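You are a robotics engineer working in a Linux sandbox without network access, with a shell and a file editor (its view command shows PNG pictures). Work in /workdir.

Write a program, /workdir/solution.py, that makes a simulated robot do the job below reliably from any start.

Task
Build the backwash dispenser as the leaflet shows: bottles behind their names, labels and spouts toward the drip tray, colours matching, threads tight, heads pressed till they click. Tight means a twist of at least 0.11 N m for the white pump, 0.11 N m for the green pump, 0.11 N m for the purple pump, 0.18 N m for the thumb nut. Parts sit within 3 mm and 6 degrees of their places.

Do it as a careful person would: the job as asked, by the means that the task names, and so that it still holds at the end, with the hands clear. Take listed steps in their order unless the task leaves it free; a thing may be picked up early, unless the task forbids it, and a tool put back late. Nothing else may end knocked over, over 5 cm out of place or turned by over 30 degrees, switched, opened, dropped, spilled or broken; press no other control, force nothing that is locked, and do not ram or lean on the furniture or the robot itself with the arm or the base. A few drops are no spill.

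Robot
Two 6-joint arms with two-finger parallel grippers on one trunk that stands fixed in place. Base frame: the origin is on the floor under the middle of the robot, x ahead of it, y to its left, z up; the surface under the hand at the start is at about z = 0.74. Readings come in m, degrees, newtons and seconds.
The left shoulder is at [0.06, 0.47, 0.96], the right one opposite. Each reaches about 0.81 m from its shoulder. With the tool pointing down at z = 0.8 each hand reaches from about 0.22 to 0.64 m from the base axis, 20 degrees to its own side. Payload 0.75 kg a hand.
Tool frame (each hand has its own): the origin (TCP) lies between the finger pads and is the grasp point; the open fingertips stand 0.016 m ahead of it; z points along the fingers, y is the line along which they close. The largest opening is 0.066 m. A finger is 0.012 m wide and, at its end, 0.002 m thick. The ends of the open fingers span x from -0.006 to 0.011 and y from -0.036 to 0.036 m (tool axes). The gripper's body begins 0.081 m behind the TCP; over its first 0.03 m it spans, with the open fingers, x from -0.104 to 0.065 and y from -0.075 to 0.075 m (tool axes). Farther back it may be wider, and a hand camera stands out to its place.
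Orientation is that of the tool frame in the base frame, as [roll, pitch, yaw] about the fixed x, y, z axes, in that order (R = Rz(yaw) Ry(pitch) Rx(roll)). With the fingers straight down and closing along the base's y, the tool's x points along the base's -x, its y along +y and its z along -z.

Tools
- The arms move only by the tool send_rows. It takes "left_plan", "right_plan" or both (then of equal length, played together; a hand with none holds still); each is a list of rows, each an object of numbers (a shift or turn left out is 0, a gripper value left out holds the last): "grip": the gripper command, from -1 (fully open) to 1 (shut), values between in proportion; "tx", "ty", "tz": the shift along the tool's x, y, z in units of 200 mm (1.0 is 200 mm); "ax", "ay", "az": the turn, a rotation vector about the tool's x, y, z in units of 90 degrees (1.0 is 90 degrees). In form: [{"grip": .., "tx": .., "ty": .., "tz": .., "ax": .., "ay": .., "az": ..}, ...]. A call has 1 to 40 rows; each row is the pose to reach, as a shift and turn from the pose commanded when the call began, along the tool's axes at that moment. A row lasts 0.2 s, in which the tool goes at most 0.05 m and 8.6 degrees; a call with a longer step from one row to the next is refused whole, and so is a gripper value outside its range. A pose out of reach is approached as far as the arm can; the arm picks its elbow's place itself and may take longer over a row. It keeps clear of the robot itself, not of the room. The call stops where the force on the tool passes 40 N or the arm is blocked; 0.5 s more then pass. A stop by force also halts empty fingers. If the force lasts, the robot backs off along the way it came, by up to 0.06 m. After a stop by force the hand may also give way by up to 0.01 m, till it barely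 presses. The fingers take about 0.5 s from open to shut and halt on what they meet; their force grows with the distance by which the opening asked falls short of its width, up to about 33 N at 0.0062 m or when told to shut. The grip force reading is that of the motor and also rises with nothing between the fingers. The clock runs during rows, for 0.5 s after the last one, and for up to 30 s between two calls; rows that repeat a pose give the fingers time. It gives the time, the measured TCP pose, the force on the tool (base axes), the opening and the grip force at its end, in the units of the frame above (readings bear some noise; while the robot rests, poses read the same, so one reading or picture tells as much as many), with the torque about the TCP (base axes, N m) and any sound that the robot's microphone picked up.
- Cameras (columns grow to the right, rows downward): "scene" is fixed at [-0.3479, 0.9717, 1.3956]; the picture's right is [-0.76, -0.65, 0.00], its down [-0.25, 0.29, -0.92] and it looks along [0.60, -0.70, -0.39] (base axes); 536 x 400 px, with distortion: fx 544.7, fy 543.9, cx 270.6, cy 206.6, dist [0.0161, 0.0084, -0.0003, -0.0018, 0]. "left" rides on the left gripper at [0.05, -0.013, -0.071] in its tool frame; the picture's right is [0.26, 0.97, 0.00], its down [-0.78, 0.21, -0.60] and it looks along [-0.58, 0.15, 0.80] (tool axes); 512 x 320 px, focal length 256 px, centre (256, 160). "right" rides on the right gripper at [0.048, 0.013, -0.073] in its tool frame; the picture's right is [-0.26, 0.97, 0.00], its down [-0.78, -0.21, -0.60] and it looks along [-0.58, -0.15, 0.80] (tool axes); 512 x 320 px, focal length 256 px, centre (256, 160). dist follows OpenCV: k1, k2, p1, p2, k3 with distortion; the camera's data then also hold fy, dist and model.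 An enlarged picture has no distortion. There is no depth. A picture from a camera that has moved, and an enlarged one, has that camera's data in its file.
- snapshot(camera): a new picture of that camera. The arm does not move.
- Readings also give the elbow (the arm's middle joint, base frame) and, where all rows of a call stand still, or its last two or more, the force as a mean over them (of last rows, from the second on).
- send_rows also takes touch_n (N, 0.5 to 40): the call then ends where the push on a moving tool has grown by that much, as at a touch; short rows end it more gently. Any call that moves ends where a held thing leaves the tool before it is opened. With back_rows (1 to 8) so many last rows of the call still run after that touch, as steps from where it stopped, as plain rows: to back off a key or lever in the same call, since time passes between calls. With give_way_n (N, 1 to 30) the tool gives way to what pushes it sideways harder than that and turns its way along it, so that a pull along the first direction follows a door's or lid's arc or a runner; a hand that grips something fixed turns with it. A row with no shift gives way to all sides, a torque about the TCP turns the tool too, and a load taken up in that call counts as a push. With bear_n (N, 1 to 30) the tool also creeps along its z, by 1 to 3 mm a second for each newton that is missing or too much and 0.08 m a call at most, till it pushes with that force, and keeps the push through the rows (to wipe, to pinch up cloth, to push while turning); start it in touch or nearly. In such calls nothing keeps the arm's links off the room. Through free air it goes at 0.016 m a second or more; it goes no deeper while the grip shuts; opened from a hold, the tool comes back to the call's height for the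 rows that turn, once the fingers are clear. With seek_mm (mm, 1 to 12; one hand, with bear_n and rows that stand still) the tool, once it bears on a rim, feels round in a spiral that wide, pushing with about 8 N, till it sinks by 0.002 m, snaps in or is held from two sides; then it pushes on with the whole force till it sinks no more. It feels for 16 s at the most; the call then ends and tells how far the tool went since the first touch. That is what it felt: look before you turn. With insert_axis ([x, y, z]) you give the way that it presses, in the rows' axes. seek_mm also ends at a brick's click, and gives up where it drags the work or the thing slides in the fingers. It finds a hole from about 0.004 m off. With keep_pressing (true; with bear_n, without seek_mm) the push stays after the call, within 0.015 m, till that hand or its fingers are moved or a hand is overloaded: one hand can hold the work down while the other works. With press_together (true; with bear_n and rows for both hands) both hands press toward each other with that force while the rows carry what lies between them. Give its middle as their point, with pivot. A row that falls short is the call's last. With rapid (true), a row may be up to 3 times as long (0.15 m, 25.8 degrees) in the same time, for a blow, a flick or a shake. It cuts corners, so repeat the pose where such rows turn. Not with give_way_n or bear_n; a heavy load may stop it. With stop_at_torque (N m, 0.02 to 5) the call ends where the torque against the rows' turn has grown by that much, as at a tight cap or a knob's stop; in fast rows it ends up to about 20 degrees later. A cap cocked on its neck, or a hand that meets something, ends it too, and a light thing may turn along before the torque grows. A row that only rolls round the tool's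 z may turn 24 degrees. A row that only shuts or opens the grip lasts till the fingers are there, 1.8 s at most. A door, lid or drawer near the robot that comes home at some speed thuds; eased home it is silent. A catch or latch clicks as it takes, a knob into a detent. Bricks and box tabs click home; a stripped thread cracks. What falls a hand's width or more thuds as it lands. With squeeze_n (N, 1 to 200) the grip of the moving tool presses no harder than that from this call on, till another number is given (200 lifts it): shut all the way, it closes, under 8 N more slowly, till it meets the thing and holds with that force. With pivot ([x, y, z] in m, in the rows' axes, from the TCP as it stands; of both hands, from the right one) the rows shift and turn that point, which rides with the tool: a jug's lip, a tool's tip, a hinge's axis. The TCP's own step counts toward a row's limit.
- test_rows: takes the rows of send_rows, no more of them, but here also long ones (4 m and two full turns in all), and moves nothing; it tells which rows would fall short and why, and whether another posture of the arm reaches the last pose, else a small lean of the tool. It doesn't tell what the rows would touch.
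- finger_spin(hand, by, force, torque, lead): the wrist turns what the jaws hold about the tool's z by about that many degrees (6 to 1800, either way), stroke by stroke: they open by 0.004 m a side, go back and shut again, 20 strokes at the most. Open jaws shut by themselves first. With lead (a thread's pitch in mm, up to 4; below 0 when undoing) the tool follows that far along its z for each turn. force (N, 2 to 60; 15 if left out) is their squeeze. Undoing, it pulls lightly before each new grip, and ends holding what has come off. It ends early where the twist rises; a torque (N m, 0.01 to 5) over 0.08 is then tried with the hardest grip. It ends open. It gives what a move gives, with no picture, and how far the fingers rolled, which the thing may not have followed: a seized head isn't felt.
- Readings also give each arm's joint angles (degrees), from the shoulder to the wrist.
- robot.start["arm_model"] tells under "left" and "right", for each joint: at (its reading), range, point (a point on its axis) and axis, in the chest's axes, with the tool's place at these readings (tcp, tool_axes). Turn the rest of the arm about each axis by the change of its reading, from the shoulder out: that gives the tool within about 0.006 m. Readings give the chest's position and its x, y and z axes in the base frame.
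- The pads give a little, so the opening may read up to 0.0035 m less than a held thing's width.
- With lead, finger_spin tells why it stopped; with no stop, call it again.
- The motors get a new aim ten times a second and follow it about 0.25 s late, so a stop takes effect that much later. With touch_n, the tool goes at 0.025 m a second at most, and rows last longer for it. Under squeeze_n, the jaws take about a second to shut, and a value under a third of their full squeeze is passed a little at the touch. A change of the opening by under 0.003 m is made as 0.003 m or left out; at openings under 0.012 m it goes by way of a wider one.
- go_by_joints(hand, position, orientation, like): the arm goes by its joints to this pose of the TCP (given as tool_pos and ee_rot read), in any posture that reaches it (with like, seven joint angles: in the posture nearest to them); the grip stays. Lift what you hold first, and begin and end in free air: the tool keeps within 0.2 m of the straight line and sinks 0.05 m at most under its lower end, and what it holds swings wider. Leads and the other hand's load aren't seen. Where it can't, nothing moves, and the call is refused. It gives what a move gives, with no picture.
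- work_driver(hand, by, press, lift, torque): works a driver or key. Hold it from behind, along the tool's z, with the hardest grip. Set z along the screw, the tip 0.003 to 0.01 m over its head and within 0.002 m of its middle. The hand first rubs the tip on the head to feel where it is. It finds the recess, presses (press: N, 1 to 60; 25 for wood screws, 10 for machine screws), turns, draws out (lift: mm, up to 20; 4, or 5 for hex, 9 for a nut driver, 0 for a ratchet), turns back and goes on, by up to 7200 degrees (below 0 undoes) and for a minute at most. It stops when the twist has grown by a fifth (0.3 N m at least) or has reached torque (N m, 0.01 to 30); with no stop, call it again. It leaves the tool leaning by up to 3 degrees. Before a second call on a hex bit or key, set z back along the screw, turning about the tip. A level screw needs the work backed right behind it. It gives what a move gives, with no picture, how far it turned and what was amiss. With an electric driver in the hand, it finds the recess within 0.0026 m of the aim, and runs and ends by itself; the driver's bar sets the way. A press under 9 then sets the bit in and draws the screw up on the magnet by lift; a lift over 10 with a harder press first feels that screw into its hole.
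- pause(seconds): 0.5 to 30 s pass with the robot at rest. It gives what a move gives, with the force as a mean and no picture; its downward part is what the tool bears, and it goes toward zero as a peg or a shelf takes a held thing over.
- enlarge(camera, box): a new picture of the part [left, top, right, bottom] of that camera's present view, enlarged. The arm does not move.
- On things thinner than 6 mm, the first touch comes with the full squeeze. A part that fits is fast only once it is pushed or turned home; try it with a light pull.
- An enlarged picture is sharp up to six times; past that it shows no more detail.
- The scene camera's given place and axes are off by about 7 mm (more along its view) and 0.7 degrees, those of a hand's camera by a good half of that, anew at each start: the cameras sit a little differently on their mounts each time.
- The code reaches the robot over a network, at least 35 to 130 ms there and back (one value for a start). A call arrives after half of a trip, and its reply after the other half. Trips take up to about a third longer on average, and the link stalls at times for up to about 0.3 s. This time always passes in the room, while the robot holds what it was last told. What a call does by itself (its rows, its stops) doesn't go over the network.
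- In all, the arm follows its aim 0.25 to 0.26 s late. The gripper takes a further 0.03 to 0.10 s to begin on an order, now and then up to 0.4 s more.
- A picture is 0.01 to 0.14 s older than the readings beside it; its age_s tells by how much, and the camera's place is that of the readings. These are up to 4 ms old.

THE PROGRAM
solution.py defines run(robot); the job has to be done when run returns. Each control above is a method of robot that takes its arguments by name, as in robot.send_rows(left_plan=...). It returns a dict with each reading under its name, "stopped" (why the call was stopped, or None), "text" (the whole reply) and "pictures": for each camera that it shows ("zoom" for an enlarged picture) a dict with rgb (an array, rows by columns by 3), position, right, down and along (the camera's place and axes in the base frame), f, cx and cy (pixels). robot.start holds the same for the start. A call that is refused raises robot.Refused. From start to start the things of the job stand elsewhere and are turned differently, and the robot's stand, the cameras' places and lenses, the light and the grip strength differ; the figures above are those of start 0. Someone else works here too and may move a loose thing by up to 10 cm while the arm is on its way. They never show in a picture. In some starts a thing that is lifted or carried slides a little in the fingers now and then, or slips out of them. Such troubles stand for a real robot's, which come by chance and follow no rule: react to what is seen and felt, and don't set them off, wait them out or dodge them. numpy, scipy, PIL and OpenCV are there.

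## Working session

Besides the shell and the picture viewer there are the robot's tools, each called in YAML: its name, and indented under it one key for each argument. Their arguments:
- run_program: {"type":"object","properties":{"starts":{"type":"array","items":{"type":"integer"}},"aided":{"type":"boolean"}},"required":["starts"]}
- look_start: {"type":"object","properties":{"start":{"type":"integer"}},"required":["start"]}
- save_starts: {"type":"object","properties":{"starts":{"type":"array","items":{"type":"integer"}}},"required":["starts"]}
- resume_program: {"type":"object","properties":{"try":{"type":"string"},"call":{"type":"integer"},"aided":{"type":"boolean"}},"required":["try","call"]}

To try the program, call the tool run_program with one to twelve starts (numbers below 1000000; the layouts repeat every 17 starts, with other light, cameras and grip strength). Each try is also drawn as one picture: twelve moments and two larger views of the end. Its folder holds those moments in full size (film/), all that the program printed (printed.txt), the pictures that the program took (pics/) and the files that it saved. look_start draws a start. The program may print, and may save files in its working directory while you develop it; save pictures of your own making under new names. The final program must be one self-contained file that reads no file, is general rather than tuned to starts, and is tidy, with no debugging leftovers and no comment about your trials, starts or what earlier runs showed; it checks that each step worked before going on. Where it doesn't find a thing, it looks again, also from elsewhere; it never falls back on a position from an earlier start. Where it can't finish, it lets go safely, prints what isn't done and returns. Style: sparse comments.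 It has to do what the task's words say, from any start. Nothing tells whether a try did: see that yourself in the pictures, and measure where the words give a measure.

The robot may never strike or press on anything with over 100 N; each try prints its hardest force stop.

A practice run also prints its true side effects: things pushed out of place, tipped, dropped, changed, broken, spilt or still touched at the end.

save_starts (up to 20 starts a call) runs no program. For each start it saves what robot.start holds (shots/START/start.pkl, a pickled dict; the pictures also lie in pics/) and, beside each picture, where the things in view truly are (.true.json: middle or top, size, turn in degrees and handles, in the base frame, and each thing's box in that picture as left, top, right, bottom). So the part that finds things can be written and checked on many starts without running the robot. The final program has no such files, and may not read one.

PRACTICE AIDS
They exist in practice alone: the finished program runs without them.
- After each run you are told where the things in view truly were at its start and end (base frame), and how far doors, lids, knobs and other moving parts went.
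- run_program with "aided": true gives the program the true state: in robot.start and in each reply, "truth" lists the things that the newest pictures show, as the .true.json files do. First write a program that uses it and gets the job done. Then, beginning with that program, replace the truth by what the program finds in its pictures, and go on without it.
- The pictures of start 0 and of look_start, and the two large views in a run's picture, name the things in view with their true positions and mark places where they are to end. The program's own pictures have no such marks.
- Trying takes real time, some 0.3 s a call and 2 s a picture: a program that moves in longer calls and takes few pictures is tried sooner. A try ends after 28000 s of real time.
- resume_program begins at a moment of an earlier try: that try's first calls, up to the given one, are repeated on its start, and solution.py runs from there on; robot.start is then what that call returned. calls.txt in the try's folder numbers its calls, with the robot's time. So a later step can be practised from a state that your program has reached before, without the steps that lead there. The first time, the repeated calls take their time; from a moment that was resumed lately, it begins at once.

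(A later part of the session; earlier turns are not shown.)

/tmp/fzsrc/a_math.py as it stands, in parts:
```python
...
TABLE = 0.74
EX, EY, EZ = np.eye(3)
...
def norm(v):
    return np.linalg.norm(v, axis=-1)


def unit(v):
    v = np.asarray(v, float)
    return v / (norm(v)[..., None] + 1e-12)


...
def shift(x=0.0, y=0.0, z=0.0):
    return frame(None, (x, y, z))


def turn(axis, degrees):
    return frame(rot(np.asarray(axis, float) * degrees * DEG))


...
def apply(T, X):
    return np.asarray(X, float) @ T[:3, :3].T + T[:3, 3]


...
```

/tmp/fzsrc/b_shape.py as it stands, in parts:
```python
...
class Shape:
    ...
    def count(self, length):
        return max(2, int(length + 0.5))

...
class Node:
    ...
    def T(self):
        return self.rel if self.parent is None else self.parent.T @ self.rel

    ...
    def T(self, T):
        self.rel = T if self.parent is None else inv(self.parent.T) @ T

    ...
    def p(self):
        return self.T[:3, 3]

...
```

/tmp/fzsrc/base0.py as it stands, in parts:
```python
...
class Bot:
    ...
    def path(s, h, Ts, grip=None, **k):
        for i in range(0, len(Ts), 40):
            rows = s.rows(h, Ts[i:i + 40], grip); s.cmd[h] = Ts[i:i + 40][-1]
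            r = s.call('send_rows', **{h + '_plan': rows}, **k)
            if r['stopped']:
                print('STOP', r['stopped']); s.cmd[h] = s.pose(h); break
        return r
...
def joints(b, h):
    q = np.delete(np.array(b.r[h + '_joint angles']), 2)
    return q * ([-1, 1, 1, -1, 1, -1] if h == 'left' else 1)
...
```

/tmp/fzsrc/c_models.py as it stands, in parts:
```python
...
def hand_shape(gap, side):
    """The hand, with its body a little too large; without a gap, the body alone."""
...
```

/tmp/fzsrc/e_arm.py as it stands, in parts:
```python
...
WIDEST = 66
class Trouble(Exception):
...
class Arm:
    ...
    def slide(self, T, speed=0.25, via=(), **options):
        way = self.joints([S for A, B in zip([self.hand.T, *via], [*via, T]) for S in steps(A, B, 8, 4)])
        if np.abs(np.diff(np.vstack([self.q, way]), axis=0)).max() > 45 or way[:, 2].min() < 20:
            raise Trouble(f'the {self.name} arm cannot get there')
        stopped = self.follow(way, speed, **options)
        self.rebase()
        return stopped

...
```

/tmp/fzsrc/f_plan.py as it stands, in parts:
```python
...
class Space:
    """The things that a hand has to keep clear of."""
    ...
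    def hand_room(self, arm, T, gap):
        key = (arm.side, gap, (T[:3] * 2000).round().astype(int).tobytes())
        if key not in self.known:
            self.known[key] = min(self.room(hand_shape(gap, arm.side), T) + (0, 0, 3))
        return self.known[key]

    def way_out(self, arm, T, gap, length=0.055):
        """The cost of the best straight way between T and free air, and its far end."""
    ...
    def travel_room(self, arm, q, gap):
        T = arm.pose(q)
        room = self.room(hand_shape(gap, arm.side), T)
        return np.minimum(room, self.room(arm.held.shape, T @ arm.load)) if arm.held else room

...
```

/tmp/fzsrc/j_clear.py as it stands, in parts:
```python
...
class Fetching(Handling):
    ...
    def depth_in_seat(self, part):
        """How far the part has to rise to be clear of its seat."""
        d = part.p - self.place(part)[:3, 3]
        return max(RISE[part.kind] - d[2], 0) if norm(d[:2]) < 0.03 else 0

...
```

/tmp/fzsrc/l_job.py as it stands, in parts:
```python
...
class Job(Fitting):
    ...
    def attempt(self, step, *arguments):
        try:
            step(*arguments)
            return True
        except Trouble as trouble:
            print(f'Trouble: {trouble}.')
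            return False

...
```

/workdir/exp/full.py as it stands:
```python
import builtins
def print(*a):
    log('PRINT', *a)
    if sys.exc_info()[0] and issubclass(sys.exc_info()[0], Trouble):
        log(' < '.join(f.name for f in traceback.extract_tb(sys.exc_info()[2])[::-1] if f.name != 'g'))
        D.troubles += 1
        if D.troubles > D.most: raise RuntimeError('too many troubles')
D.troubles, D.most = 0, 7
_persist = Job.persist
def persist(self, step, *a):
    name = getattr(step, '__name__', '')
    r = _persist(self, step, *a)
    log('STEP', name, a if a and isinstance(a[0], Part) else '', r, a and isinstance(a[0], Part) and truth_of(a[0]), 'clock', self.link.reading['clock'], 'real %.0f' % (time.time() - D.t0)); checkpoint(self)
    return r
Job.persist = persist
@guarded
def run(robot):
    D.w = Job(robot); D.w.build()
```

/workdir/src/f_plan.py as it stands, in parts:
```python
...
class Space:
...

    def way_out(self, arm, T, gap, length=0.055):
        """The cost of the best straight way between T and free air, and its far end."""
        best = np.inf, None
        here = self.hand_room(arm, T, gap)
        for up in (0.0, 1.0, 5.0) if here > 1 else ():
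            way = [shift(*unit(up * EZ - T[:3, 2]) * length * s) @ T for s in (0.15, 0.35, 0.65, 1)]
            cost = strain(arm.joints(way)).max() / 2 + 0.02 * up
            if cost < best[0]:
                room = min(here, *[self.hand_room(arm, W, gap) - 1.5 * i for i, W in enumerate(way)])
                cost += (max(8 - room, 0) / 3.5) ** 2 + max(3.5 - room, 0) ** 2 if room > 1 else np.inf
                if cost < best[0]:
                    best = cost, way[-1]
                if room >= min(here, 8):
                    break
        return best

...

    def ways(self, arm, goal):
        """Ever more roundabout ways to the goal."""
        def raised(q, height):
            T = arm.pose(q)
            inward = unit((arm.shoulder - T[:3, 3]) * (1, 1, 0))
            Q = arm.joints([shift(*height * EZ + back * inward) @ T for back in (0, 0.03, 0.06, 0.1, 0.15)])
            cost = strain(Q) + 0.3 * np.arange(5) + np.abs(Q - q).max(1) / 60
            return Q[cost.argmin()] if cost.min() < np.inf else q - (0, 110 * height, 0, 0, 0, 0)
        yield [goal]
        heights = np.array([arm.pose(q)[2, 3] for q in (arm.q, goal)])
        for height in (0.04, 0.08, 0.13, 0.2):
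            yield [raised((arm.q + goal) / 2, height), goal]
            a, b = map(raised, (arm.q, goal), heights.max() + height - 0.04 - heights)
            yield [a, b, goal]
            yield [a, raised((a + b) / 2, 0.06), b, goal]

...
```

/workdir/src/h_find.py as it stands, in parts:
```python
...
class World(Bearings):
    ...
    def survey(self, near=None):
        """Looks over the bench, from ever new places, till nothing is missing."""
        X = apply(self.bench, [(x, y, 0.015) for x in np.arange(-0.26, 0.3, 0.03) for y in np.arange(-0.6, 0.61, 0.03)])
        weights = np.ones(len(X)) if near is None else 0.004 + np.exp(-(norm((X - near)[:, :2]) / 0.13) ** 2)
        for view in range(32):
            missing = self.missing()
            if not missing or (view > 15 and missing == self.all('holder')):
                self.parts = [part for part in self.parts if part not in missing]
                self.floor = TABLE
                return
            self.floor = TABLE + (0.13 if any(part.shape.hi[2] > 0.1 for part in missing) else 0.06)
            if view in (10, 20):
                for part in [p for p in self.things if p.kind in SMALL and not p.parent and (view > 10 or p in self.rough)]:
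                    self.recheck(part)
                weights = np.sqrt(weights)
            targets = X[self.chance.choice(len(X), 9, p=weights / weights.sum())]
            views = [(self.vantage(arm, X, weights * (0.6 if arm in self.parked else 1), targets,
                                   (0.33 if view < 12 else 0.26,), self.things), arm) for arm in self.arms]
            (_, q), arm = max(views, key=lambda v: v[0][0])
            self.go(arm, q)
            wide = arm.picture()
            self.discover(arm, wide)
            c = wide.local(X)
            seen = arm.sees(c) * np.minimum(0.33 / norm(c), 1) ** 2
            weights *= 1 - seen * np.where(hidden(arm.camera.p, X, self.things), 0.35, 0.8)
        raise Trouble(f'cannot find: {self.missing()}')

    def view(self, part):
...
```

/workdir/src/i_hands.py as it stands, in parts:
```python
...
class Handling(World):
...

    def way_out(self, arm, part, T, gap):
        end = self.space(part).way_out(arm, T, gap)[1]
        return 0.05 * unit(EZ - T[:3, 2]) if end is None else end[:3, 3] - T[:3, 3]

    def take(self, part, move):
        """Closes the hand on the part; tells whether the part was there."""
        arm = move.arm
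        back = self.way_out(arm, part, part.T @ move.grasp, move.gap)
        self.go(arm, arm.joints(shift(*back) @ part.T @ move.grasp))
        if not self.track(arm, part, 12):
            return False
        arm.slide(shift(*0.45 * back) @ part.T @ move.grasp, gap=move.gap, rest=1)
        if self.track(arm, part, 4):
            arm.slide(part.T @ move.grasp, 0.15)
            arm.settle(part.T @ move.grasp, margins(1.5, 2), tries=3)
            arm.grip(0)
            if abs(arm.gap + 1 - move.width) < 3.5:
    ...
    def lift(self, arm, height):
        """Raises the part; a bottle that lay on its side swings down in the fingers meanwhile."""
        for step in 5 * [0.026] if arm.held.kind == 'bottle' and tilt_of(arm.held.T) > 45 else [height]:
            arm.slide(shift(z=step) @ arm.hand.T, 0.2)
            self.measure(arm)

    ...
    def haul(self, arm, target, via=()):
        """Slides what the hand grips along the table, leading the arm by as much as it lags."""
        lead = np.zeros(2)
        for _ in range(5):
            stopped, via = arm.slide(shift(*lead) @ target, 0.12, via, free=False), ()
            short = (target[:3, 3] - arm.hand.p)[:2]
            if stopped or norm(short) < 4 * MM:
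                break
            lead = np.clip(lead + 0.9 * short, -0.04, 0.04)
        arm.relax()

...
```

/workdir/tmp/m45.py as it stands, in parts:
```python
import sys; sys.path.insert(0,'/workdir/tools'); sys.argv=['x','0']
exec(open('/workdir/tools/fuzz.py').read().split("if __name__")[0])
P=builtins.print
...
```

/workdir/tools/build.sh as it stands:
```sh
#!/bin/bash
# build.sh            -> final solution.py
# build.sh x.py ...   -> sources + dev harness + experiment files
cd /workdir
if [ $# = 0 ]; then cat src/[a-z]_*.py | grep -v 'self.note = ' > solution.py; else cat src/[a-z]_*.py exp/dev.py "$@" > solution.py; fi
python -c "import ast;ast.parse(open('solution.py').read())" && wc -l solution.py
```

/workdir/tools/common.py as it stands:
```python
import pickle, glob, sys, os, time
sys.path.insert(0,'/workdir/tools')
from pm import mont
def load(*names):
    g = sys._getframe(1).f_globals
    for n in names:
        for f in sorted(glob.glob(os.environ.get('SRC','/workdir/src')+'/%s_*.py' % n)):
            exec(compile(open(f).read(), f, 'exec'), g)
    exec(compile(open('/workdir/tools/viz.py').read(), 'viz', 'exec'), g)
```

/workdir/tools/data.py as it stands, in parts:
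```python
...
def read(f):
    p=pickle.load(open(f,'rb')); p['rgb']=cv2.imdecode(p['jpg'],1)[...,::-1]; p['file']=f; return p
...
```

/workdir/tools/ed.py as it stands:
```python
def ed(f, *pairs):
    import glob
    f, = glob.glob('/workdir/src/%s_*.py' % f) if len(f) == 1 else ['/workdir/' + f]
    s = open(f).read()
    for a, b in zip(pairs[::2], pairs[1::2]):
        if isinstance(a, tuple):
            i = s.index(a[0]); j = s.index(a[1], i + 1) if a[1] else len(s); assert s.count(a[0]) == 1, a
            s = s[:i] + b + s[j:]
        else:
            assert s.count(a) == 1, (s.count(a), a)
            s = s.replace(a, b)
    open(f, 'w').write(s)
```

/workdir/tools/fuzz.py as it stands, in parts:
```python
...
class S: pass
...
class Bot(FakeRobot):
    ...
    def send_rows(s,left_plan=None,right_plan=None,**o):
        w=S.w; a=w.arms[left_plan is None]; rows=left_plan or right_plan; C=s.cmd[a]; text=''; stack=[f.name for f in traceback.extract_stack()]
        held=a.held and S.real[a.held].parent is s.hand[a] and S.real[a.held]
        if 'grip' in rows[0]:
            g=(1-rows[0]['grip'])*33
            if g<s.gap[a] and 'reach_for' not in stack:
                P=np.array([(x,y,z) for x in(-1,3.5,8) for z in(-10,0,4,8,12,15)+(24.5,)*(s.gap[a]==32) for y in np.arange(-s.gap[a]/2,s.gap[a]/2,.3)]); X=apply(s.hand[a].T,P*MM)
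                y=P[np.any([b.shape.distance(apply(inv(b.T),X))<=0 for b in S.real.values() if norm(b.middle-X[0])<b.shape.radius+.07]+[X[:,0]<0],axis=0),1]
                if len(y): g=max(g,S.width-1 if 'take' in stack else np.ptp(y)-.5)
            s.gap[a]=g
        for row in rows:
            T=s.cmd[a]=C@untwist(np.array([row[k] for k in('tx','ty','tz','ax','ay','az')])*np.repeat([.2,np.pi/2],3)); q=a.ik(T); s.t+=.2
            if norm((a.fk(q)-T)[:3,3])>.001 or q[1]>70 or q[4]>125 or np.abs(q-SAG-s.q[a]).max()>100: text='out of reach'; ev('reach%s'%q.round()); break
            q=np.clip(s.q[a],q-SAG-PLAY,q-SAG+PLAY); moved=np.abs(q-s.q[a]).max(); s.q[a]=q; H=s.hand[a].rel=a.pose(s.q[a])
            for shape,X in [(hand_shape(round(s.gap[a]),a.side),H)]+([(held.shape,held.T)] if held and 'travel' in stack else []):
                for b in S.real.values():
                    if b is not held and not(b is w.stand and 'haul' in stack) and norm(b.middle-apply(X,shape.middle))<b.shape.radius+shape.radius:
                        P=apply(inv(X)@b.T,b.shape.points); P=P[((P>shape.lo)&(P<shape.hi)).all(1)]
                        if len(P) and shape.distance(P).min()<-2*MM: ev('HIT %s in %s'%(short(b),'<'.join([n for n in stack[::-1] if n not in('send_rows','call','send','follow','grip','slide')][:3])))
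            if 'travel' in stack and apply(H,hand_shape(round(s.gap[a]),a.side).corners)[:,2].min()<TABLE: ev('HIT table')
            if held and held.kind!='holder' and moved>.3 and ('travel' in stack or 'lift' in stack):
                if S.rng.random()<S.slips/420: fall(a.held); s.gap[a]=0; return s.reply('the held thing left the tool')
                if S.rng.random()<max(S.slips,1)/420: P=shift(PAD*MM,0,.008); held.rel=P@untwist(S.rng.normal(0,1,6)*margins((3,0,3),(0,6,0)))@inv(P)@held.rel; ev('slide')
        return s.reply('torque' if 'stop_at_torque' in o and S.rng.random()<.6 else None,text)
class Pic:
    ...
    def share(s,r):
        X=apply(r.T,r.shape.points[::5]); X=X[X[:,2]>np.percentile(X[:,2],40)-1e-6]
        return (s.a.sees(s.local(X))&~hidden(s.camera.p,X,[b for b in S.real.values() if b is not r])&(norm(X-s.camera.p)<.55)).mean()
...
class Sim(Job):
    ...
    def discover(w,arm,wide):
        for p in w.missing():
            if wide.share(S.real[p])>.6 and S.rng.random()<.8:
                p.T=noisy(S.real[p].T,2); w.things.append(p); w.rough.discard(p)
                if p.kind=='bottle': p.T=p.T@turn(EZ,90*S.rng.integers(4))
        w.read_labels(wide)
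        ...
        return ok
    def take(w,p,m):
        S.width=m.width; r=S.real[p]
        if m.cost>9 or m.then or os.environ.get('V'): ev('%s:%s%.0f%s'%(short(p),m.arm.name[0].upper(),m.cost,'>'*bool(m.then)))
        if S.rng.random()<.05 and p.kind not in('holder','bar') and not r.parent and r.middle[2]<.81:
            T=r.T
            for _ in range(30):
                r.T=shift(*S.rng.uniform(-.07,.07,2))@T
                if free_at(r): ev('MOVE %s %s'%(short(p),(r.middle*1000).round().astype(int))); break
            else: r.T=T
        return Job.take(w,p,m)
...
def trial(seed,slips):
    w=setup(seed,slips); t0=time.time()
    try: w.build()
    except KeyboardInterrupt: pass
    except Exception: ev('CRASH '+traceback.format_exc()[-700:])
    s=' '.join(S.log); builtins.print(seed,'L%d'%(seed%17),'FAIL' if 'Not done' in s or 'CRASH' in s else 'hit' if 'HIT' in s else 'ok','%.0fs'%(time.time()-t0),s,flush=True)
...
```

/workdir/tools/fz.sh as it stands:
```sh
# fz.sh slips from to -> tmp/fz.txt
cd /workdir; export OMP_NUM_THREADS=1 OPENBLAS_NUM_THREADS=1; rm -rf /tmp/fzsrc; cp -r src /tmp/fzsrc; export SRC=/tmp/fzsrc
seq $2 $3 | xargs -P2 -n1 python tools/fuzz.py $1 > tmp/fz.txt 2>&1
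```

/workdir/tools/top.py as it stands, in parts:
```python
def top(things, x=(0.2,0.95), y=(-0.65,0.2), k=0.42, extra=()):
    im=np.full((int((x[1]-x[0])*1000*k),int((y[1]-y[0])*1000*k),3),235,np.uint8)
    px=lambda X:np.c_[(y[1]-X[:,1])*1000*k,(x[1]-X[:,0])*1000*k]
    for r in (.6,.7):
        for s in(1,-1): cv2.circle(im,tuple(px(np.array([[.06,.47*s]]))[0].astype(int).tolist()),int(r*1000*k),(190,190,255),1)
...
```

```bash
cd /workdir && cat exp/spies.py | head -60; for d in runs/03[0-3]_start*; do echo -n "$d: "; awk '/STEP explore/{exit} /discover/{n++; printf "%s|", ""} END{print n}' $d/out.txt; done | head -40; grep -m12 discover runs/033_start108/out.txt | cut -c1-200
```

```text
spy(Handling, 'track', lambda r, w, arm, part, *a: (bool(r), part, '%.2f %.0f' % w.note[:2], tw(w.note[2]), tw(w.note[3])))
spy(Handling, 'measure', lambda r, w, arm, *a: ('%.2f %.0f' % (r, w.note[0]), tw(w.note[1]), 'sd', tw(w.note[2]), 'gap %.1f' % arm.gap, arm.force))
spy(Handling, 'find_stand', lambda r, w, arm: (arm, '%.2f' % w.note[0], tw(w.note[1]), ps(w.stand.T)))
spy(Handling, 'take', lambda r, w, p, m: (r, p, 'gap %.1f of %.1f' % (m.arm.gap, m.width), tw(twist(inv(p.T @ m.grasp) @ m.arm.hand.T))))
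spy(Fetching, 'plan', lambda m, w, p, *a: m and '==== %s %s cost %.1f %s grasp %s lean %.0f/%.0f q %s %s' % (p, m.arm, m.cost, 'relay' if m.then else 'direct', ps(m.grasp), 180 - tilt_of(p.T @ m.grasp), 180 - tilt_of(m.goal @ m.grasp), m.arm.joints(p.T @ m.grasp).round(), m.arm.joints(m.goal @ m.grasp).round()))
spy(World, 'discover', lambda r, w, arm, wide: (arm, wide.n, w.missing()))
spy(World, 'recheck', lambda r, w, part, *a: (r, part, part in w.rough, ps(part.T)))
spy(Fetching, 'drag', lambda r, w, h, goal: (ps(h.T), ps(goal)))
def true_off(part):
    """truth of the part in the true stand's axes"""
    T = [t for t in D.truth.values() if kind_of(t['name']) == part.kind and part.colour in (None, colour_of(t['name'])) and t['n'] > D.n - 5]
    if not T or 'dispenser stand' not in D.truth: return ''
    t = min(T, key=lambda t: norm(t['centre'] - part.middle)); S = D.truth['dispenser stand']
    P = frame(D.w.stand.T, (*S['centre'][:2], TABLE)) @ inv(D.w.stand.T) @ part.T
    return 'err %s tilt %s' % (((apply(P, part.shape.middle) - t['centre']) / MM).round(1), t['tilt'])
spy(Job, 'sight', lambda f, w, arm, part, seat, *a: '%s sc %.2f F %s %s' % (w.off(part, seat.T), f, arm.force, true_off(part)))
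_edge = Arm.edge
def edge(self, T, scale, point):
    r = _edge(self, T, scale, point); m = -self.miss(getattr(self, 'final', T), point)
    D.edges and log('   e', (m / margins(1, 1)).round(1), self.taut[:3].round(1), self.force)
    return r
Arm.edge = edge
_sink = Arm.sink
def sink(self, T, *a, **k):
    self.final = T; r = _sink(self, T, *a, **k); del self.final; log('sink', r, (-self.miss(T, a[1]) / margins(1, 1)).round(1), self.force); return r
Arm.sink = sink
spy(Arm, 'wiggle', lambda r, a, T, point, *b, **k: ((-a.miss(T, point) / margins(1, 1)).round(1), a.force))
def START(): return int(os.getcwd().split("start")[-1]) if "start" in os.getcwd() else 0
def truth_of(part):
    T = [t for t in D.w.link.reading.get('truth') or [] if kind_of(t['name']) == part.kind]
    t = min(T, key=lambda t: norm(t['centre'] - part.middle)) if T else None
    return t and (t['centre'], t['foot_top_z'], t['yaw'], t['tilt'])
spy(Handling, 'find_hand', lambda f, w, arm, *a, **k: (tw(w.note), ' '.join('%s %.2f/%.0f' % (b.kind, f.score(b), s) for b, s in f.seen.items() if s > 8)))
spy(Job, 'wrench', lambda r, w, p: (p, r[0], 'lean %.0f' % (180 - tilt_of(r[1])), r[2], r[0].joints(shift(*p.p) @ r[1]).round(), r[0].joints(shift(*p.p) @ turn(EZ, -r[2]) @ r[1]).round()))
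_swing = Job.swing
def swing(w, arm, H, axis, start, end, *a, **k):
    r = _swing(w, arm, H, axis, start, end, *a, **k)
    if end < start: log('stroke', end, k.get('stop_at_torque'), bool(r), 'tz %.2f went %.0f' % (arm.torque[2], yaw_of(arm.hand.T @ inv(H))), (apply(inv(w.stand.T), axis) / MM).round(1), arm.gap)
    return r
Job.swing = swing
spy(Job, 'examine', lambda r, w, p: (r, p))
spy(Handling, 'haul', lambda r, w, arm, T, *a: (tw(arm.miss(T, (0, 0, 0))), arm.force, arm.gap))
runs/030_start51: ||||||6
runs/030_start56: ||||||||||||12
runs/030_start57: ||||||||||||||||||18
runs/030_start61: ||||||||8
runs/031_start68: |||||||7
runs/031_start69: |||||||||9
runs/031_start72: |||||||7
runs/031_start76: ||||||||8
runs/031_start78: |||||5
runs/031_start79: ||||||6
runs/031_start81: ||||||6
runs/031_start82: |||||||||||||||15
runs/032_start100: ||||||||||||12
runs/032_start101: ||||||6
runs/032_start86: |||||5
runs/032_start87: |||||||7
runs/032_start89: |||||||||9
runs/032_start94: |||||||||||11
runs/032_start95: ||||||||8
runs/032_start97: ||||||||||||||||||||||||||||28
runs/032_start99: |||||||||9
runs/033_start103: ||||||||||10
runs/033_start104: |||||||||||||||||17
runs/033_start105: |||||||||||||||15
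runs/033_start108: ||||||6
runs/033_start109: |||||||||9
runs/033_start114: ||||||||||||||14
runs/033_start115: |||||||||||||||||||||||23
runs/033_start116: |||||||||9
runs/033_start118: |||||5
[57] discover (right, 43, [bottle, bottle, grid, bar, nut, nut, green head, white pump, white head])
[69] discover (right, 59, [bottle, bottle, grid, bar, nut, white pump])
[78] discover (right, 71, [green bottle, white pump])
[81] discover (right, 80, [green bottle, white pump])
[84] discover (right, 83, [green bottle])
[87] discover (right, 86, [])
[742] discover (right, 740, [white pump])
[747] discover (right, 744, [white pump])
[750] discover (right, 749, [])
[801] discover (right, 801, [white pump])
[804] discover (right, 803, [])
[815] discover (right, 815, [white pump])
```

```bash
cd /workdir && cat > tmp/ed45.py <<'E'
from ed import ed
ed('i', ('    def way_out(self', '    def take('), '''    def way_out(self, arm, part, T, gap):
        """The shift that takes the hand from T to free air, or else to where it is least cramped."""
        end = self.space(part).way_out(arm, T, gap)[1]
        if end is not None:
            return end[:3, 3] - T[:3, 3]
        space, inward = self.space(), unit((arm.shoulder - T[:3, 3]) * (1, 1, 0))

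        def ease(d):
            way = [shift(*s * d) @ T for s in (0.15, 0.35, 0.65, 1)]
            room = [space.hand_room(arm, W, gap) for W in way] + [space.hand_room(arm, way[-1], WIDEST)]
            Q = arm.joints([T] + way)
            return Q[:, 2].min() > 24 and np.abs(np.diff(Q, axis=0)).max() < 40, min(*room, 2), sum(room)
        return max((length * unit(up * EZ + back * inward - T[:3, 2])
                    for length, up, back in itertools.product((0.02, 0.035, 0.05), (0, 1, 5), (0, 0.5, 1.5, 4))), key=ease)

''')
ed('h', 'view > 15 and missing', 'view > 23 and missing')
ed('tools/fuzz.py', "if b is not held and not(b is w.stand", "if b is not held and not('swing' in stack and norm(b.middle-H[:3,3])<.025) and not(b is w.stand",
 "if wide.share(S.real[p])>.6 and", "if wide.share(S.real[p])>(.45 if p.kind in('holder','bar') else .6) and")
E
PYTHONPATH=tools python tmp/ed45.py; export OMP_NUM_THREADS=1 OPENBLAS_NUM_THREADS=1; python tools/fuzz.py 0 6 & python tools/fuzz.py 0 4; wait
```

```text
4 L4 ok 72s botP:L1> bar:L18 nut:R2> slide heaW:R2>
6 L6 ok 77s nut:R2> pumP:R2> heaP:R1> heaG:R4> pumW:R6> heaW:R3> MOVE heaW [ 385 -406  750] heaW:R2> pumG:R9>
```

```bash
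cd /workdir; bash tools/fz.sh 3 17 33; cut -c1-1500 tmp/fz.txt
```

```text
Still running in the background as job /tmp/bash_jobs.1000/bc1a44be820c (pid 10642).
```

```bash
cd /workdir && sed -e 's/ slide//g' -e 's/\[[a-z ]* slipped out.\]//g' tmp/fz.txt | cut -c1-1500
```

```text
18 L1 hit 105s pumG:L5> DROP gri [401 207 755] t0  nut:R1> DROP nut [566 -68 748] t0  pumP:R10> HIT hol in lift<fetch<bring HIT hol in travel<go<carry DROP pumP [ 542 -244  752] t83  HIT pumG in swing<stroke<screw HIT pumP in swing<stroke<screw pumW:R3> heaG:R3> DROP heaG [ 516 -239  750] t0  heaG:R3> heaP:R5> MOVE heaP [354   3 750] heaP:L3> heaW:R2> MOVE heaW [ 530 -262  749] heaW:R2>
17 L0 hit 150s [cannot find: [green bottle]. <survey<explore] pumG:R5> DROP pumG [ 503 -104  752] t83  gri:L6> botP:L3> DROP botG [442 445 802] t0  DROP botG [437 436 802] t0  pumG:R5> bar:L13 nut:R1> MOVE nut [ 404 -438  748] nut:R1> DROP pumG [ 513 -168  752] t83  DROP pumG [405  19 758] t91  HIT pumG in swing<stroke<screw DROP pumW [ 457 -316  758] t91  heaG:R6> heaW:R3>
19 L2 FAIL 90s botP:L3> bar:L10 nut:R1> pumP:R4> DROP pumP [ 599 -134  758] t91  DROP pumP [ 623 -170  752] t83  pumP:R5> DROP pumP [ 432 -165  758] t91  DROP pumP [ 425 -140  752] t83  DROP pumP [ 432 -130  752] t83  [Not done: fitting the purple pump, and the steps after it.]
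20 L3 hit 108s DROP botP [403 151 766] t90  botP:L4> bar:L6> nut:R2> pumW:R3> MOVE pumG [ 317 -484  751] pumG:R4> pumP:R4> HIT pumW in swing<stroke<screw DROP heaP [ 453 -289  749] t83  heaP:R15> heaW:R2>
21 L4 hit 172s gri:L2> botP:L1> bar:L14> DROP bar [561 267 744] t0  bar:L6> nut:R2> DROP nut [ 701 -366  748] t180  nut:R12> DROP nut [446  15 754] t90  nut:L8> nut:R4> HIT pumG in swing<stroke<screw DROP pumP [ 629 -242  752] t83  pumP:R6> DROP pumP [ 457 -188  758] t91  MOVE pumW [ 319 -332  755] MOVE pumW [ 294 -369  755] pumW:R3> heaG:R3> DROP heaG [ 412 -435  750] t180  heaG:R11> heaG:R6> heaW:R3>
22 L5 hit 145s botP:L3> pumG:L13> HIT sta in lift<fetch<set_aside DROP tra [368 -64 748] t0  DROP tra [368 -55 748] t0  MOVE botP [520 527 802] DROP botP [533 541 802] t0  botP:L4> nut:R1> MOVE nut [ 323 -366  748] DROP nut [ 318 -363  751] t39  nut:R2> DROP nut [ 501 -211  748] t180  nut:R11> DROP nut [ 460 -228  751] t39  nut:R2> HIT pumP in swing<stroke<screw pumW:R3> heaW:R2>
24 L7 hit 99s botP:L2> DROP botP [425 105 802] t0  DROP botW [492 320 802] t0  DROP nut [ 641 -148  751] t39  nut:R13> HIT pumG in swing<stroke<screw MOVE pumW [ 298 -328  754] heaG:R3> MOVE heaG [ 332 -502  750] heaW:R2>
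23 L6 ok 171s nut:R2> pumP:R2> heaP:R1> heaG:R3> pumW:R7> DROP pumW [369  14 752] t83  heaP:R1> DROP heaP [ 349 -217  750] t0  heaP:R1> heaG:R3> heaW:R5> DROP heaW [326  66 749] t83  heaP:R1> heaG:R2> pumG:R8> DROP pumG [ 639 -295  752] t83  DROP heaP [392 -97 749] t83  heaP:L19> heaW:L22> DROP heaW [377  71 749] t83  heaW:L20> heaW:L14>
25 L8 FAIL 86s pumW:R5> nut:R1> MOVE pumG [ 472 -409  750] pumP:R12> DROP pumP [400 -19 752] t83  HIT pumP in swing<stroke<screw heaG:R2> DROP heaG [365  32 749] t19  heaG:L2> DROP heaG [387  10 749] t83  heaG:L21> DROP heaG [616 133 749] t83  [green head is out of reach. <in_the_way<uncover<fetch<bring<install] [Not done: fitting the green head, and the steps after it.]
26 L9 ok 107s DROP botW [486 257 766] t90  botW:L3> MOVE botW [441 135 802] nut:R1> pumP:R7> heaP:R3> heaW:R1>
27 L10 FAIL 82s [cannot find: []. <survey<explore] pumW:L3> nut:R1> nut:R1> MOVE nut [306  31 748] HIT pumP in swing<stroke<screw heaG:R3> DROP heaG [ 521 -336  750] t0  heaG:R3> DROP heaG [651 -15 749] t19  [green head is out of reach. <in_the_way<uncover<fetch<bring<install] [Not done: fitting the green head, and the steps after it.]
28 L11 ok 114s botP:L3> botG:L3> DROP botG [377 342 766] t90  botG:L6> pumP:R2> MOVE pumP [ 402 -518  756] pumP:R2> nut:R1> pumW:R7> heaG:R2> DROP heaP [ 554 -326  750] t0  MOVE heaW [ 504 -332  750] heaW:R2>
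30 L13 FAIL 23s pumG:R4> DROP botW [453 400 802] t0  DROP bar [656 146 744] t0  [bar is out of reach. <in_the_way<uncover<fetch<bring<install] [Not done: fitting the bar, and the steps after it.]
29 L12 ok 129s botP:L5> nut:R1> MOVE nut [391  55 748] pumG:R3> MOVE pumG [ 435 -150  755] pumP:R13> pumW:R3> heaG:R3> MOVE heaG [ 563 -392  749] heaG:R3> MOVE heaG [ 556 -445  749] heaG:R3> DROP heaG [ 447 -138  750] t0  heaG:R3> heaW:R2> DROP heaW [ 557 -179  750] t0  heaW:R2> DROP heaW [428 161 750] t180  heaW:L9> heaW:L3>
31 L14 ok 138s botP:L3> botP:L3> DROP botP [395 284 802] t0  botP:L3> nut:R1> pumP:R3> heaG:R4> pumG:R5> DROP pumG [659 144 752] t83  pumG:L20> DROP pumG [386  26 752] t83  DROP pumW [ 491 -404  758] t91  heaP:R2> heaW:R3> DROP heaW [ 442 -163  750] t0  heaW:R2> heaW:R2> DROP heaW [439 -64 750] t0  heaW:R2> DROP heaW [377  -6 750] t0  MOVE heaW [399  -8 750]
32 L15 ok 153s pumP:R2> bar:L15 nut:R1> DROP nut [ 406 -271  748] t0  nut:R1> MOVE nut [ 473 -311  748] nut:R1> pumG:R8> nut:R2> heaP:R2> heaG:R3> heaW:R3> pumG:R2>
33 L16 hit 108s botP:L3> heaG:R3> MOVE heaG [ 611 -448  750] heaG:R4> pumG:R6> HIT pumG in swing<stroke<screw DROP pumP [ 587 -197  752] t83  pumW:R2> DROP pumW [ 324 -310  758] t91  pumW:R2> DROP pumW [ 301 -148  758] t91  DROP pumW [390  17 752] t83  pumW:L2> heaW:R2>
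```

```bash
cd /workdir && cat > tmp/ed46.py <<'E'
from ed import ed
ed('i', ('        space, inward = self.space(), unit', '    def take('), '''        inward = unit((arm.shoulder - T[:3, 3]) * (1, 1, 0))
        return self.space(arm=arm).roomiest(arm, T, gap, 20, [
            length * unit(up * EZ + back * inward - T[:3, 2])
            for length, up, back in itertools.product((0.05, 0.035, 0.02), (0, 1, 5), (0, 0.5, 1.5, 4))])

''', '''            arm.slide(shift(z=step) @ arm.hand.T, 0.2)
''', '''            slants = [(0, 0)] + [] if self.depth_in_seat(arm.held) else [(0, 0), *itertools.product((0.3, 0.7), range(0, 360, 45))]
            shifts = [step * apply(turn(EZ, way), (slant, 0, 1)) for slant, way in slants]
            arm.slide(shift(*self.space(arm=arm).roomiest(arm, arm.hand.T, int(arm.gap), 3, shifts)) @ arm.hand.T, 0.2)
'''.replace("[(0, 0)] + [] if self.depth_in_seat(arm.held) else [(0, 0), *itertools.product((0.3, 0.7), range(0, 360, 45))]", "[(0, 0), *itertools.product(() if self.depth_in_seat(arm.held) else (0.3, 0.7), range(0, 360, 45))]"))
ed('f', '    def ways(self, arm, goal):', '''    def roomiest(self, arm, T, gap, enough, shifts):
        """Of some straight moves from T, the first that has enough room, or else the least cramped."""
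        def ease(d):
            Q = arm.joints([shift(*s * d) @ T for s in (0, 0.15, 0.35, 0.65, 1)])
            room = [min(*self.travel_room(arm, q, gap)[:2], enough) for q in Q[1:]]
            return Q[:, 2].min() > 24 and np.abs(np.diff(Q, axis=0)).max() < 40, round(min(room) + np.mean(room))
        return max(shifts, key=ease)

    def ways(self, arm, goal):''')
ed('h', '''        for view in range(32):
            missing = self.missing()
''', '''        for view in itertools.count():
            missing = self.missing()
''', '''                return
            self.floor = TABLE + (0.13''', '''                return
            if view == 32:
                raise Trouble(f'cannot find: {missing}')
            self.floor = TABLE + (0.13''', '''        raise Trouble(f'cannot find: {self.missing()}')
''', '')
ed('l', '''        for _ in range(5):
            if self.attempt(step''', '''        for _ in range(7):
            if self.attempt(step''')
ed('tools/fuzz.py', "norm(b.middle-H[:3,3])<.025", "norm(b.p-H[:3,3])<.03")
E
PYTHONPATH=tools python tmp/ed46.py; export OMP_NUM_THREADS=1 OPENBLAS_NUM_THREADS=1; python tools/fuzz.py 0 1 & python tools/fuzz.py 3 22; wait
```

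```text
1 L1 hit 93s [cannot find: [green bottle]. <survey<explore] pumG:L3> HIT tra in lift<fetch<set_aside nut:R1> pumP:R9> pumW:R2> heaG:R3> slide heaP:R4> heaW:R2>
22 L5 ok 111s botP:L3> pumG:L13> slide MOVE tra [313 -72 748] DROP botW [388 131 802] t0 [white bottle slipped out.] DROP botW [399 150 802] t0 [white bottle slipped out.] MOVE botW [363 199 802] DROP bar [482 333 744] t0 [bar slipped out.] nut:R1> MOVE nut [ 427 -172  748] nut:R1> DROP pumG [514 238 758] t91 [green pump slipped out.] DROP pumG [682 242 752] t83 [green pump slipped out.] pumG:L8> slide pumW:R3> heaW:R2> DROP heaW [ 408 -209  750] t0 [white head slipped out.] heaW:R2>
```

```bash
cd /workdir && export OMP_NUM_THREADS=1 OPENBLAS_NUM_THREADS=1; cat > tmp/m46.py <<'E'
import sys; sys.path.insert(0,'/workdir/tools')
exec(open('/workdir/tools/fuzz.py').read().split("if __name__")[0])
P=builtins.print
r0=Space.roomiest
def r(s,arm,T,gap,en,sh):
    d=r0(s,arm,T,gap,en,sh); P('chosen',d,arm.q.round())
    for d in (sh[0],d):
        for k in (0,.05,.15,.35,.65,1):
            H=shift(*k*d)@T; P(k,s.room(hand_shape(gap,arm.side),H).round(1),s.room(arm.held.shape,H@arm.load).round(1),arm.joints(H).round())
    raise KeyboardInterrupt
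Space.roomiest=r
trial(1,0)
E
python tmp/m46.py
```

```text
chosen [-0.   -0.    0.05] [ 19. -26. 104.  -0.  92.   1.]
1 L1 FAIL 7s [cannot find: [green bottle]. <survey<explore] CRASH     ~~~~~~~~~~~~~~~~~~~~~~~~~~~~^^^^^^^^^^^^^^^^^^^
        length * unit(up * EZ + back * inward - T[:3, 2])
        ^^^^^^^^^^^^^^^^^^^^^^^^^^^^^^^^^^^^^^^^^^^^^^^^^
        for length, up, back in itertools.product((0.05, 0.035, 0.02), (0, 1, 5), (0, 0.5, 1.5, 4))])
        ^^^^^^^^^^^^^^^^^^^^^^^^^^^^^^^^^^^^^^^^^^^^^^^^^^^^^^^^^^^^^^^^^^^^^^^^^^^^^^^^^^^^^^^^^^^^^
  File "/workdir/tmp/m46.py", line 9, in r
    H=shift(*k*d)@T; P(k,s.room(hand_shape(gap,arm.side),H).round(1),s.room(arm.held.shape,H@arm.load).round(1),arm.joints(H).round())
                                                                            ^^^^^^^^^^^^^^
AttributeError: 'NoneType' object has no attribute 'shape'
```

```bash
cd /workdir && export OMP_NUM_THREADS=1 OPENBLAS_NUM_THREADS=1; sed -i 's/^    d=r0(s,arm,T,gap,en,sh); P/    if not arm.held: return r0(s,arm,T,gap,en,sh)\n    d=r0(s,arm,T,gap,en,sh); P/' tmp/m46.py; python tmp/m46.py
```

```text
chosen [0.01 0.   0.05] [ -51.   53.   62.    2.   53. -136.]
0 [ 1.5 30.   4.6] [-4.5 30.  -1.3] [ -51.   53.   62.    2.   53. -136.]
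0.05 [ 0.8 30.   7.1] [-4.4 30.   1.2] [ -51.   53.   62.    2.   53. -136.]
0.15 [ 0.3 30.  12.1] [-3.1 30.   6.2] [ -51.   53.   62.    2.   54. -136.]
0.35 [ 5.6 30.  22.1] [ 3.9 30.  16.2] [ -51.   52.   62.    2.   55. -136.]
0.65 [19.2 30.  30. ] [16.1 30.  30. ] [ -51.   50.   62.    2.   57. -136.]
1 [30. 30. 30.] [30. 30. 30.] [ -51.   49.   61.    2.   59. -136.]
0 [ 1.5 30.   4.6] [-4.5 30.  -1.3] [ -51.   53.   62.    2.   53. -136.]
0.05 [ 0.1 30.   7.1] [-3.7 30.   1.2] [ -51.   53.   62.    2.   53. -136.]
0.15 [-0.7 30.  12.1] [-0.9 30.   6.2] [ -51.   53.   62.    2.   54. -136.]
0.35 [ 5.1 30.  22.1] [ 6.4 30.  16.2] [ -50.   52.   61.    2.   56. -136.]
0.65 [17.9 30.  30. ] [18.9 30.  30. ] [ -50.   52.   59.    1.   58. -135.]
1 [30. 30. 30.] [30. 30. 30.] [ -50.   51.   57.    1.   61. -134.]
1 L1 ok 14s [cannot find: [green bottle]. <survey<explore] pumG:L3>
```

```bash
cd /workdir && cat exp/dev.py | head -120; tools/build.sh exp/spies.py exp/full.py; df -h /workdir | tail -1
```

```text
# ======================================================================== DEV HARNESS
import pickle, sys, time, traceback, os, builtins
np.set_printoptions(precision=2, suppress=True, linewidth=200)
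cv2.setNumThreads(1)
class D: f = None; n = 0; truth = {}; calls = []; w = None; t0 = 0; save = True; edges = False
def log(*a):
    if D.f is None: D.f = open('out.txt', 'w', buffering=1)
    builtins.print('[%d]' % D.n, *a, file=D.f)
def ps(T): return '%s yaw %.1f tilt %.1f' % ((T[:3, 3] / MM).round(1), yaw_of(T), tilt_of(T))
def tw(d): return '%s mm %s deg' % ((d[:3] / MM).round(2), (d[3:] / DEG).round(2))
def kind_of(name):
    for k in ('holder', 'head', 'pump', 'stand', 'bottle', 'tray', 'grid', 'nut'):
        if k in name: return k
    return 'bar' if name == 'locking bar' else None
def colour_of(name):
    return dict(white='white', green='green', purple='purple', shampoo='white', conditioner='green', toner='purple').get(name.split()[0])
def true_pose(t):
    k = kind_of(t['name']); T = flat(*t['centre'][:2], t['foot_top_z'][0], t['yaw'] + 90)
    return T @ shift(0.0165) if k == 'head' else T
def note_truth(L):
    for t in L or []:
        key = t['name']
        if 'nut' in key:
            old = [k for k in D.truth if 'nut' in k and norm(np.subtract(D.truth[k]['centre'], t['centre'])) < 0.02]
            key = old[0] if old else 'thumb nut %d' % len(D.truth)
        D.truth[key] = dict(t, n=D.n)
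_call = Link.call
def call(self, name, **a):
    D.n += 1
    cmd = {arm.name: [arm.ik(arm.command @ untwist(np.array([r.get(k, 0) for k in ('tx', 'ty', 'tz', 'ax', 'ay', 'az')]) * np.repeat([0.2, np.pi / 2], 3))) for r in a[arm.name + '_plan']] for arm in self.arms if arm.name + '_plan' in a}
    r = _call(self, name, **a)
    note_truth(r.get('truth'))
    D.calls.append(dict(n=D.n, name=name, cmd=cmd, q={arm.name: arm.q for arm in self.arms}, opt={k: (len(v) if 'plan' in k else v) for k, v in a.items()}, **{k: v for k, v in r.items() if k not in ('pictures', 'truth')}))
    if r.get('stopped') or r.get('heard'): log('   *', name, (r.get('stopped') or '')[:90], r.get('heard'))
    return r
Link.call = call
def state():
    return [(b.kind, b.colour, b.T) for b in D.w.things]
_picture = Arm.picture
def picture(self, box=None):
    p = _picture(self, box); p.n = D.n
    if D.save:
        pickle.dump(dict(jpg=cv2.imencode('.jpg', p.rgb[..., ::-1], [cv2.IMWRITE_JPEG_QUALITY, 97, cv2.IMWRITE_JPEG_SAMPLING_FACTOR, cv2.IMWRITE_JPEG_SAMPLING_FACTOR_444])[1], f=p.f, cx=p.centre[0] + .5, cy=p.centre[1] + .5, box=box,
            arm=self.name, q=self.q, gap=self.gap, H=self.hand.T, mount=self.camera.rel, things=state(), truth=self.link.reading.get('truth'),
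            held=self.held and D.w.things.index(self.held)), open('p%05d%s.pkl' % (D.n, 'w' if box is None else 'z'), 'wb'))
    return p
Arm.picture = picture
def spy(cls, name, show=lambda r, *a, **k: r):
    f = getattr(cls, name)
    def g(*a, **k):
        r = f(*a, **k); log(name, show(r, *a, **k)); return r
    g.__name__ = name; setattr(cls, name, g)
def guarded(main):
    def run(robot):
        D.t0 = time.time(); note_truth(robot.start.get('truth'))
        try: main(robot)
        except Exception: log(traceback.format_exc()); builtins.print(traceback.format_exc().splitlines()[-1])
        log('end: real %.0f s, cpu %.0f s, clock %s' % (time.time() - D.t0, time.process_time(), D.calls and D.calls[-1].get('clock')))
        pickle.dump(dict(calls=D.calls, truth=D.truth), open('log.pkl', 'wb'))
    return run
def checkpoint(w):
    """state to go on from with resume_program (call number in the file name)"""
    nodes = w.things + [p for p in w.parts if p not in w.things]
    def ref(n): return None if n is None else nodes.index(n) if n in nodes else 'left' if n is w.arms[0].pinch else 'right'
    S = dict(nodes=[(b.kind, b.shape is SHAPES['labelled'], ref(b.parent), {k: v for k, v in vars(b).items() if k not in ('shape', 'parent')}) for b in nodes],
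             things=len(w.things), parts=[nodes.index(p) for p in w.parts], world={k: getattr(w, k) for k in ('bench', 'bounds', 'floor')}, truth=D.truth, n=D.n,
             pinch=[a.pinch.rel for a in w.arms], extra={k: getattr(w, k) for k in ('holder_trail',) if hasattr(w, k)}, parked=[a.name for a in w.parked], reading={k: v for k, v in w.link.reading.items() if k not in ('pictures', 'truth')},
             arms=[(ref(a.held), a.camera.rel, {k: v for k, v in vars(a).items() if k not in ('link', 'held') and not isinstance(v, Node)}) for a in w.arms])
    pickle.dump(S, open('state%05d.pkl' % D.n, 'wb')); log('checkpoint', D.n)
def restore(cls, robot, file=None):
    fresh = file is None
    if fresh: file = '/workdir/states/%s.pkl' % os.getcwd().split('start')[-1]
    S = pickle.load(open(file, 'rb'))
    class R:
        start = dict(S['reading'], pictures=pickle.load(open('/workdir/shots/0/start.pkl', 'rb'))['pictures'])
        def __getattr__(self, k): return getattr(robot, k)
    w = D.w = cls(robot if fresh else R()); nodes = [Part(k[0], np.eye(4)) for k in S['nodes']]
    def deref(r): return None if r is None else nodes[r] if isinstance(r, int) else w.arms[r == 'right'].pinch
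    for b, (kind, lab, parent, v) in zip(nodes, S['nodes']):
        vars(b).update(v); b.parent = deref(parent)
        if lab: b.shape = SHAPES['labelled']
    w.things, w.parts = nodes[:S['things']], [nodes[i] for i in S['parts']]; w.stand, w.leaflet = nodes[:2]; w.names.parent = w.stand
    vars(w).update(S['world']); w.parked = [a for a in w.arms if a.name in S['parked']]; D.truth, D.n = S['truth'], S['n']
    vars(w).update(S.get('extra', {}))
    for a, T in zip(w.arms, S.get('pinch', [])): a.pinch.rel = T
    for a, (held, mount, v) in zip(w.arms, S['arms']):
        if fresh: v = {k: v[k] for k in ('errors', 'casts', 'view', 'bias')}; w.parked = []; D.n = 0
        vars(a).update(v); a.camera.rel = mount; a.held = deref(held); a.update()
    for a in w.arms if fresh else (): w.travel(a, a.parking); a.reset(a.q); w.parked = list(w.arms)
    return w
2914 solution.py
/dev/vda        252G  7.7G   74G  10% /
```

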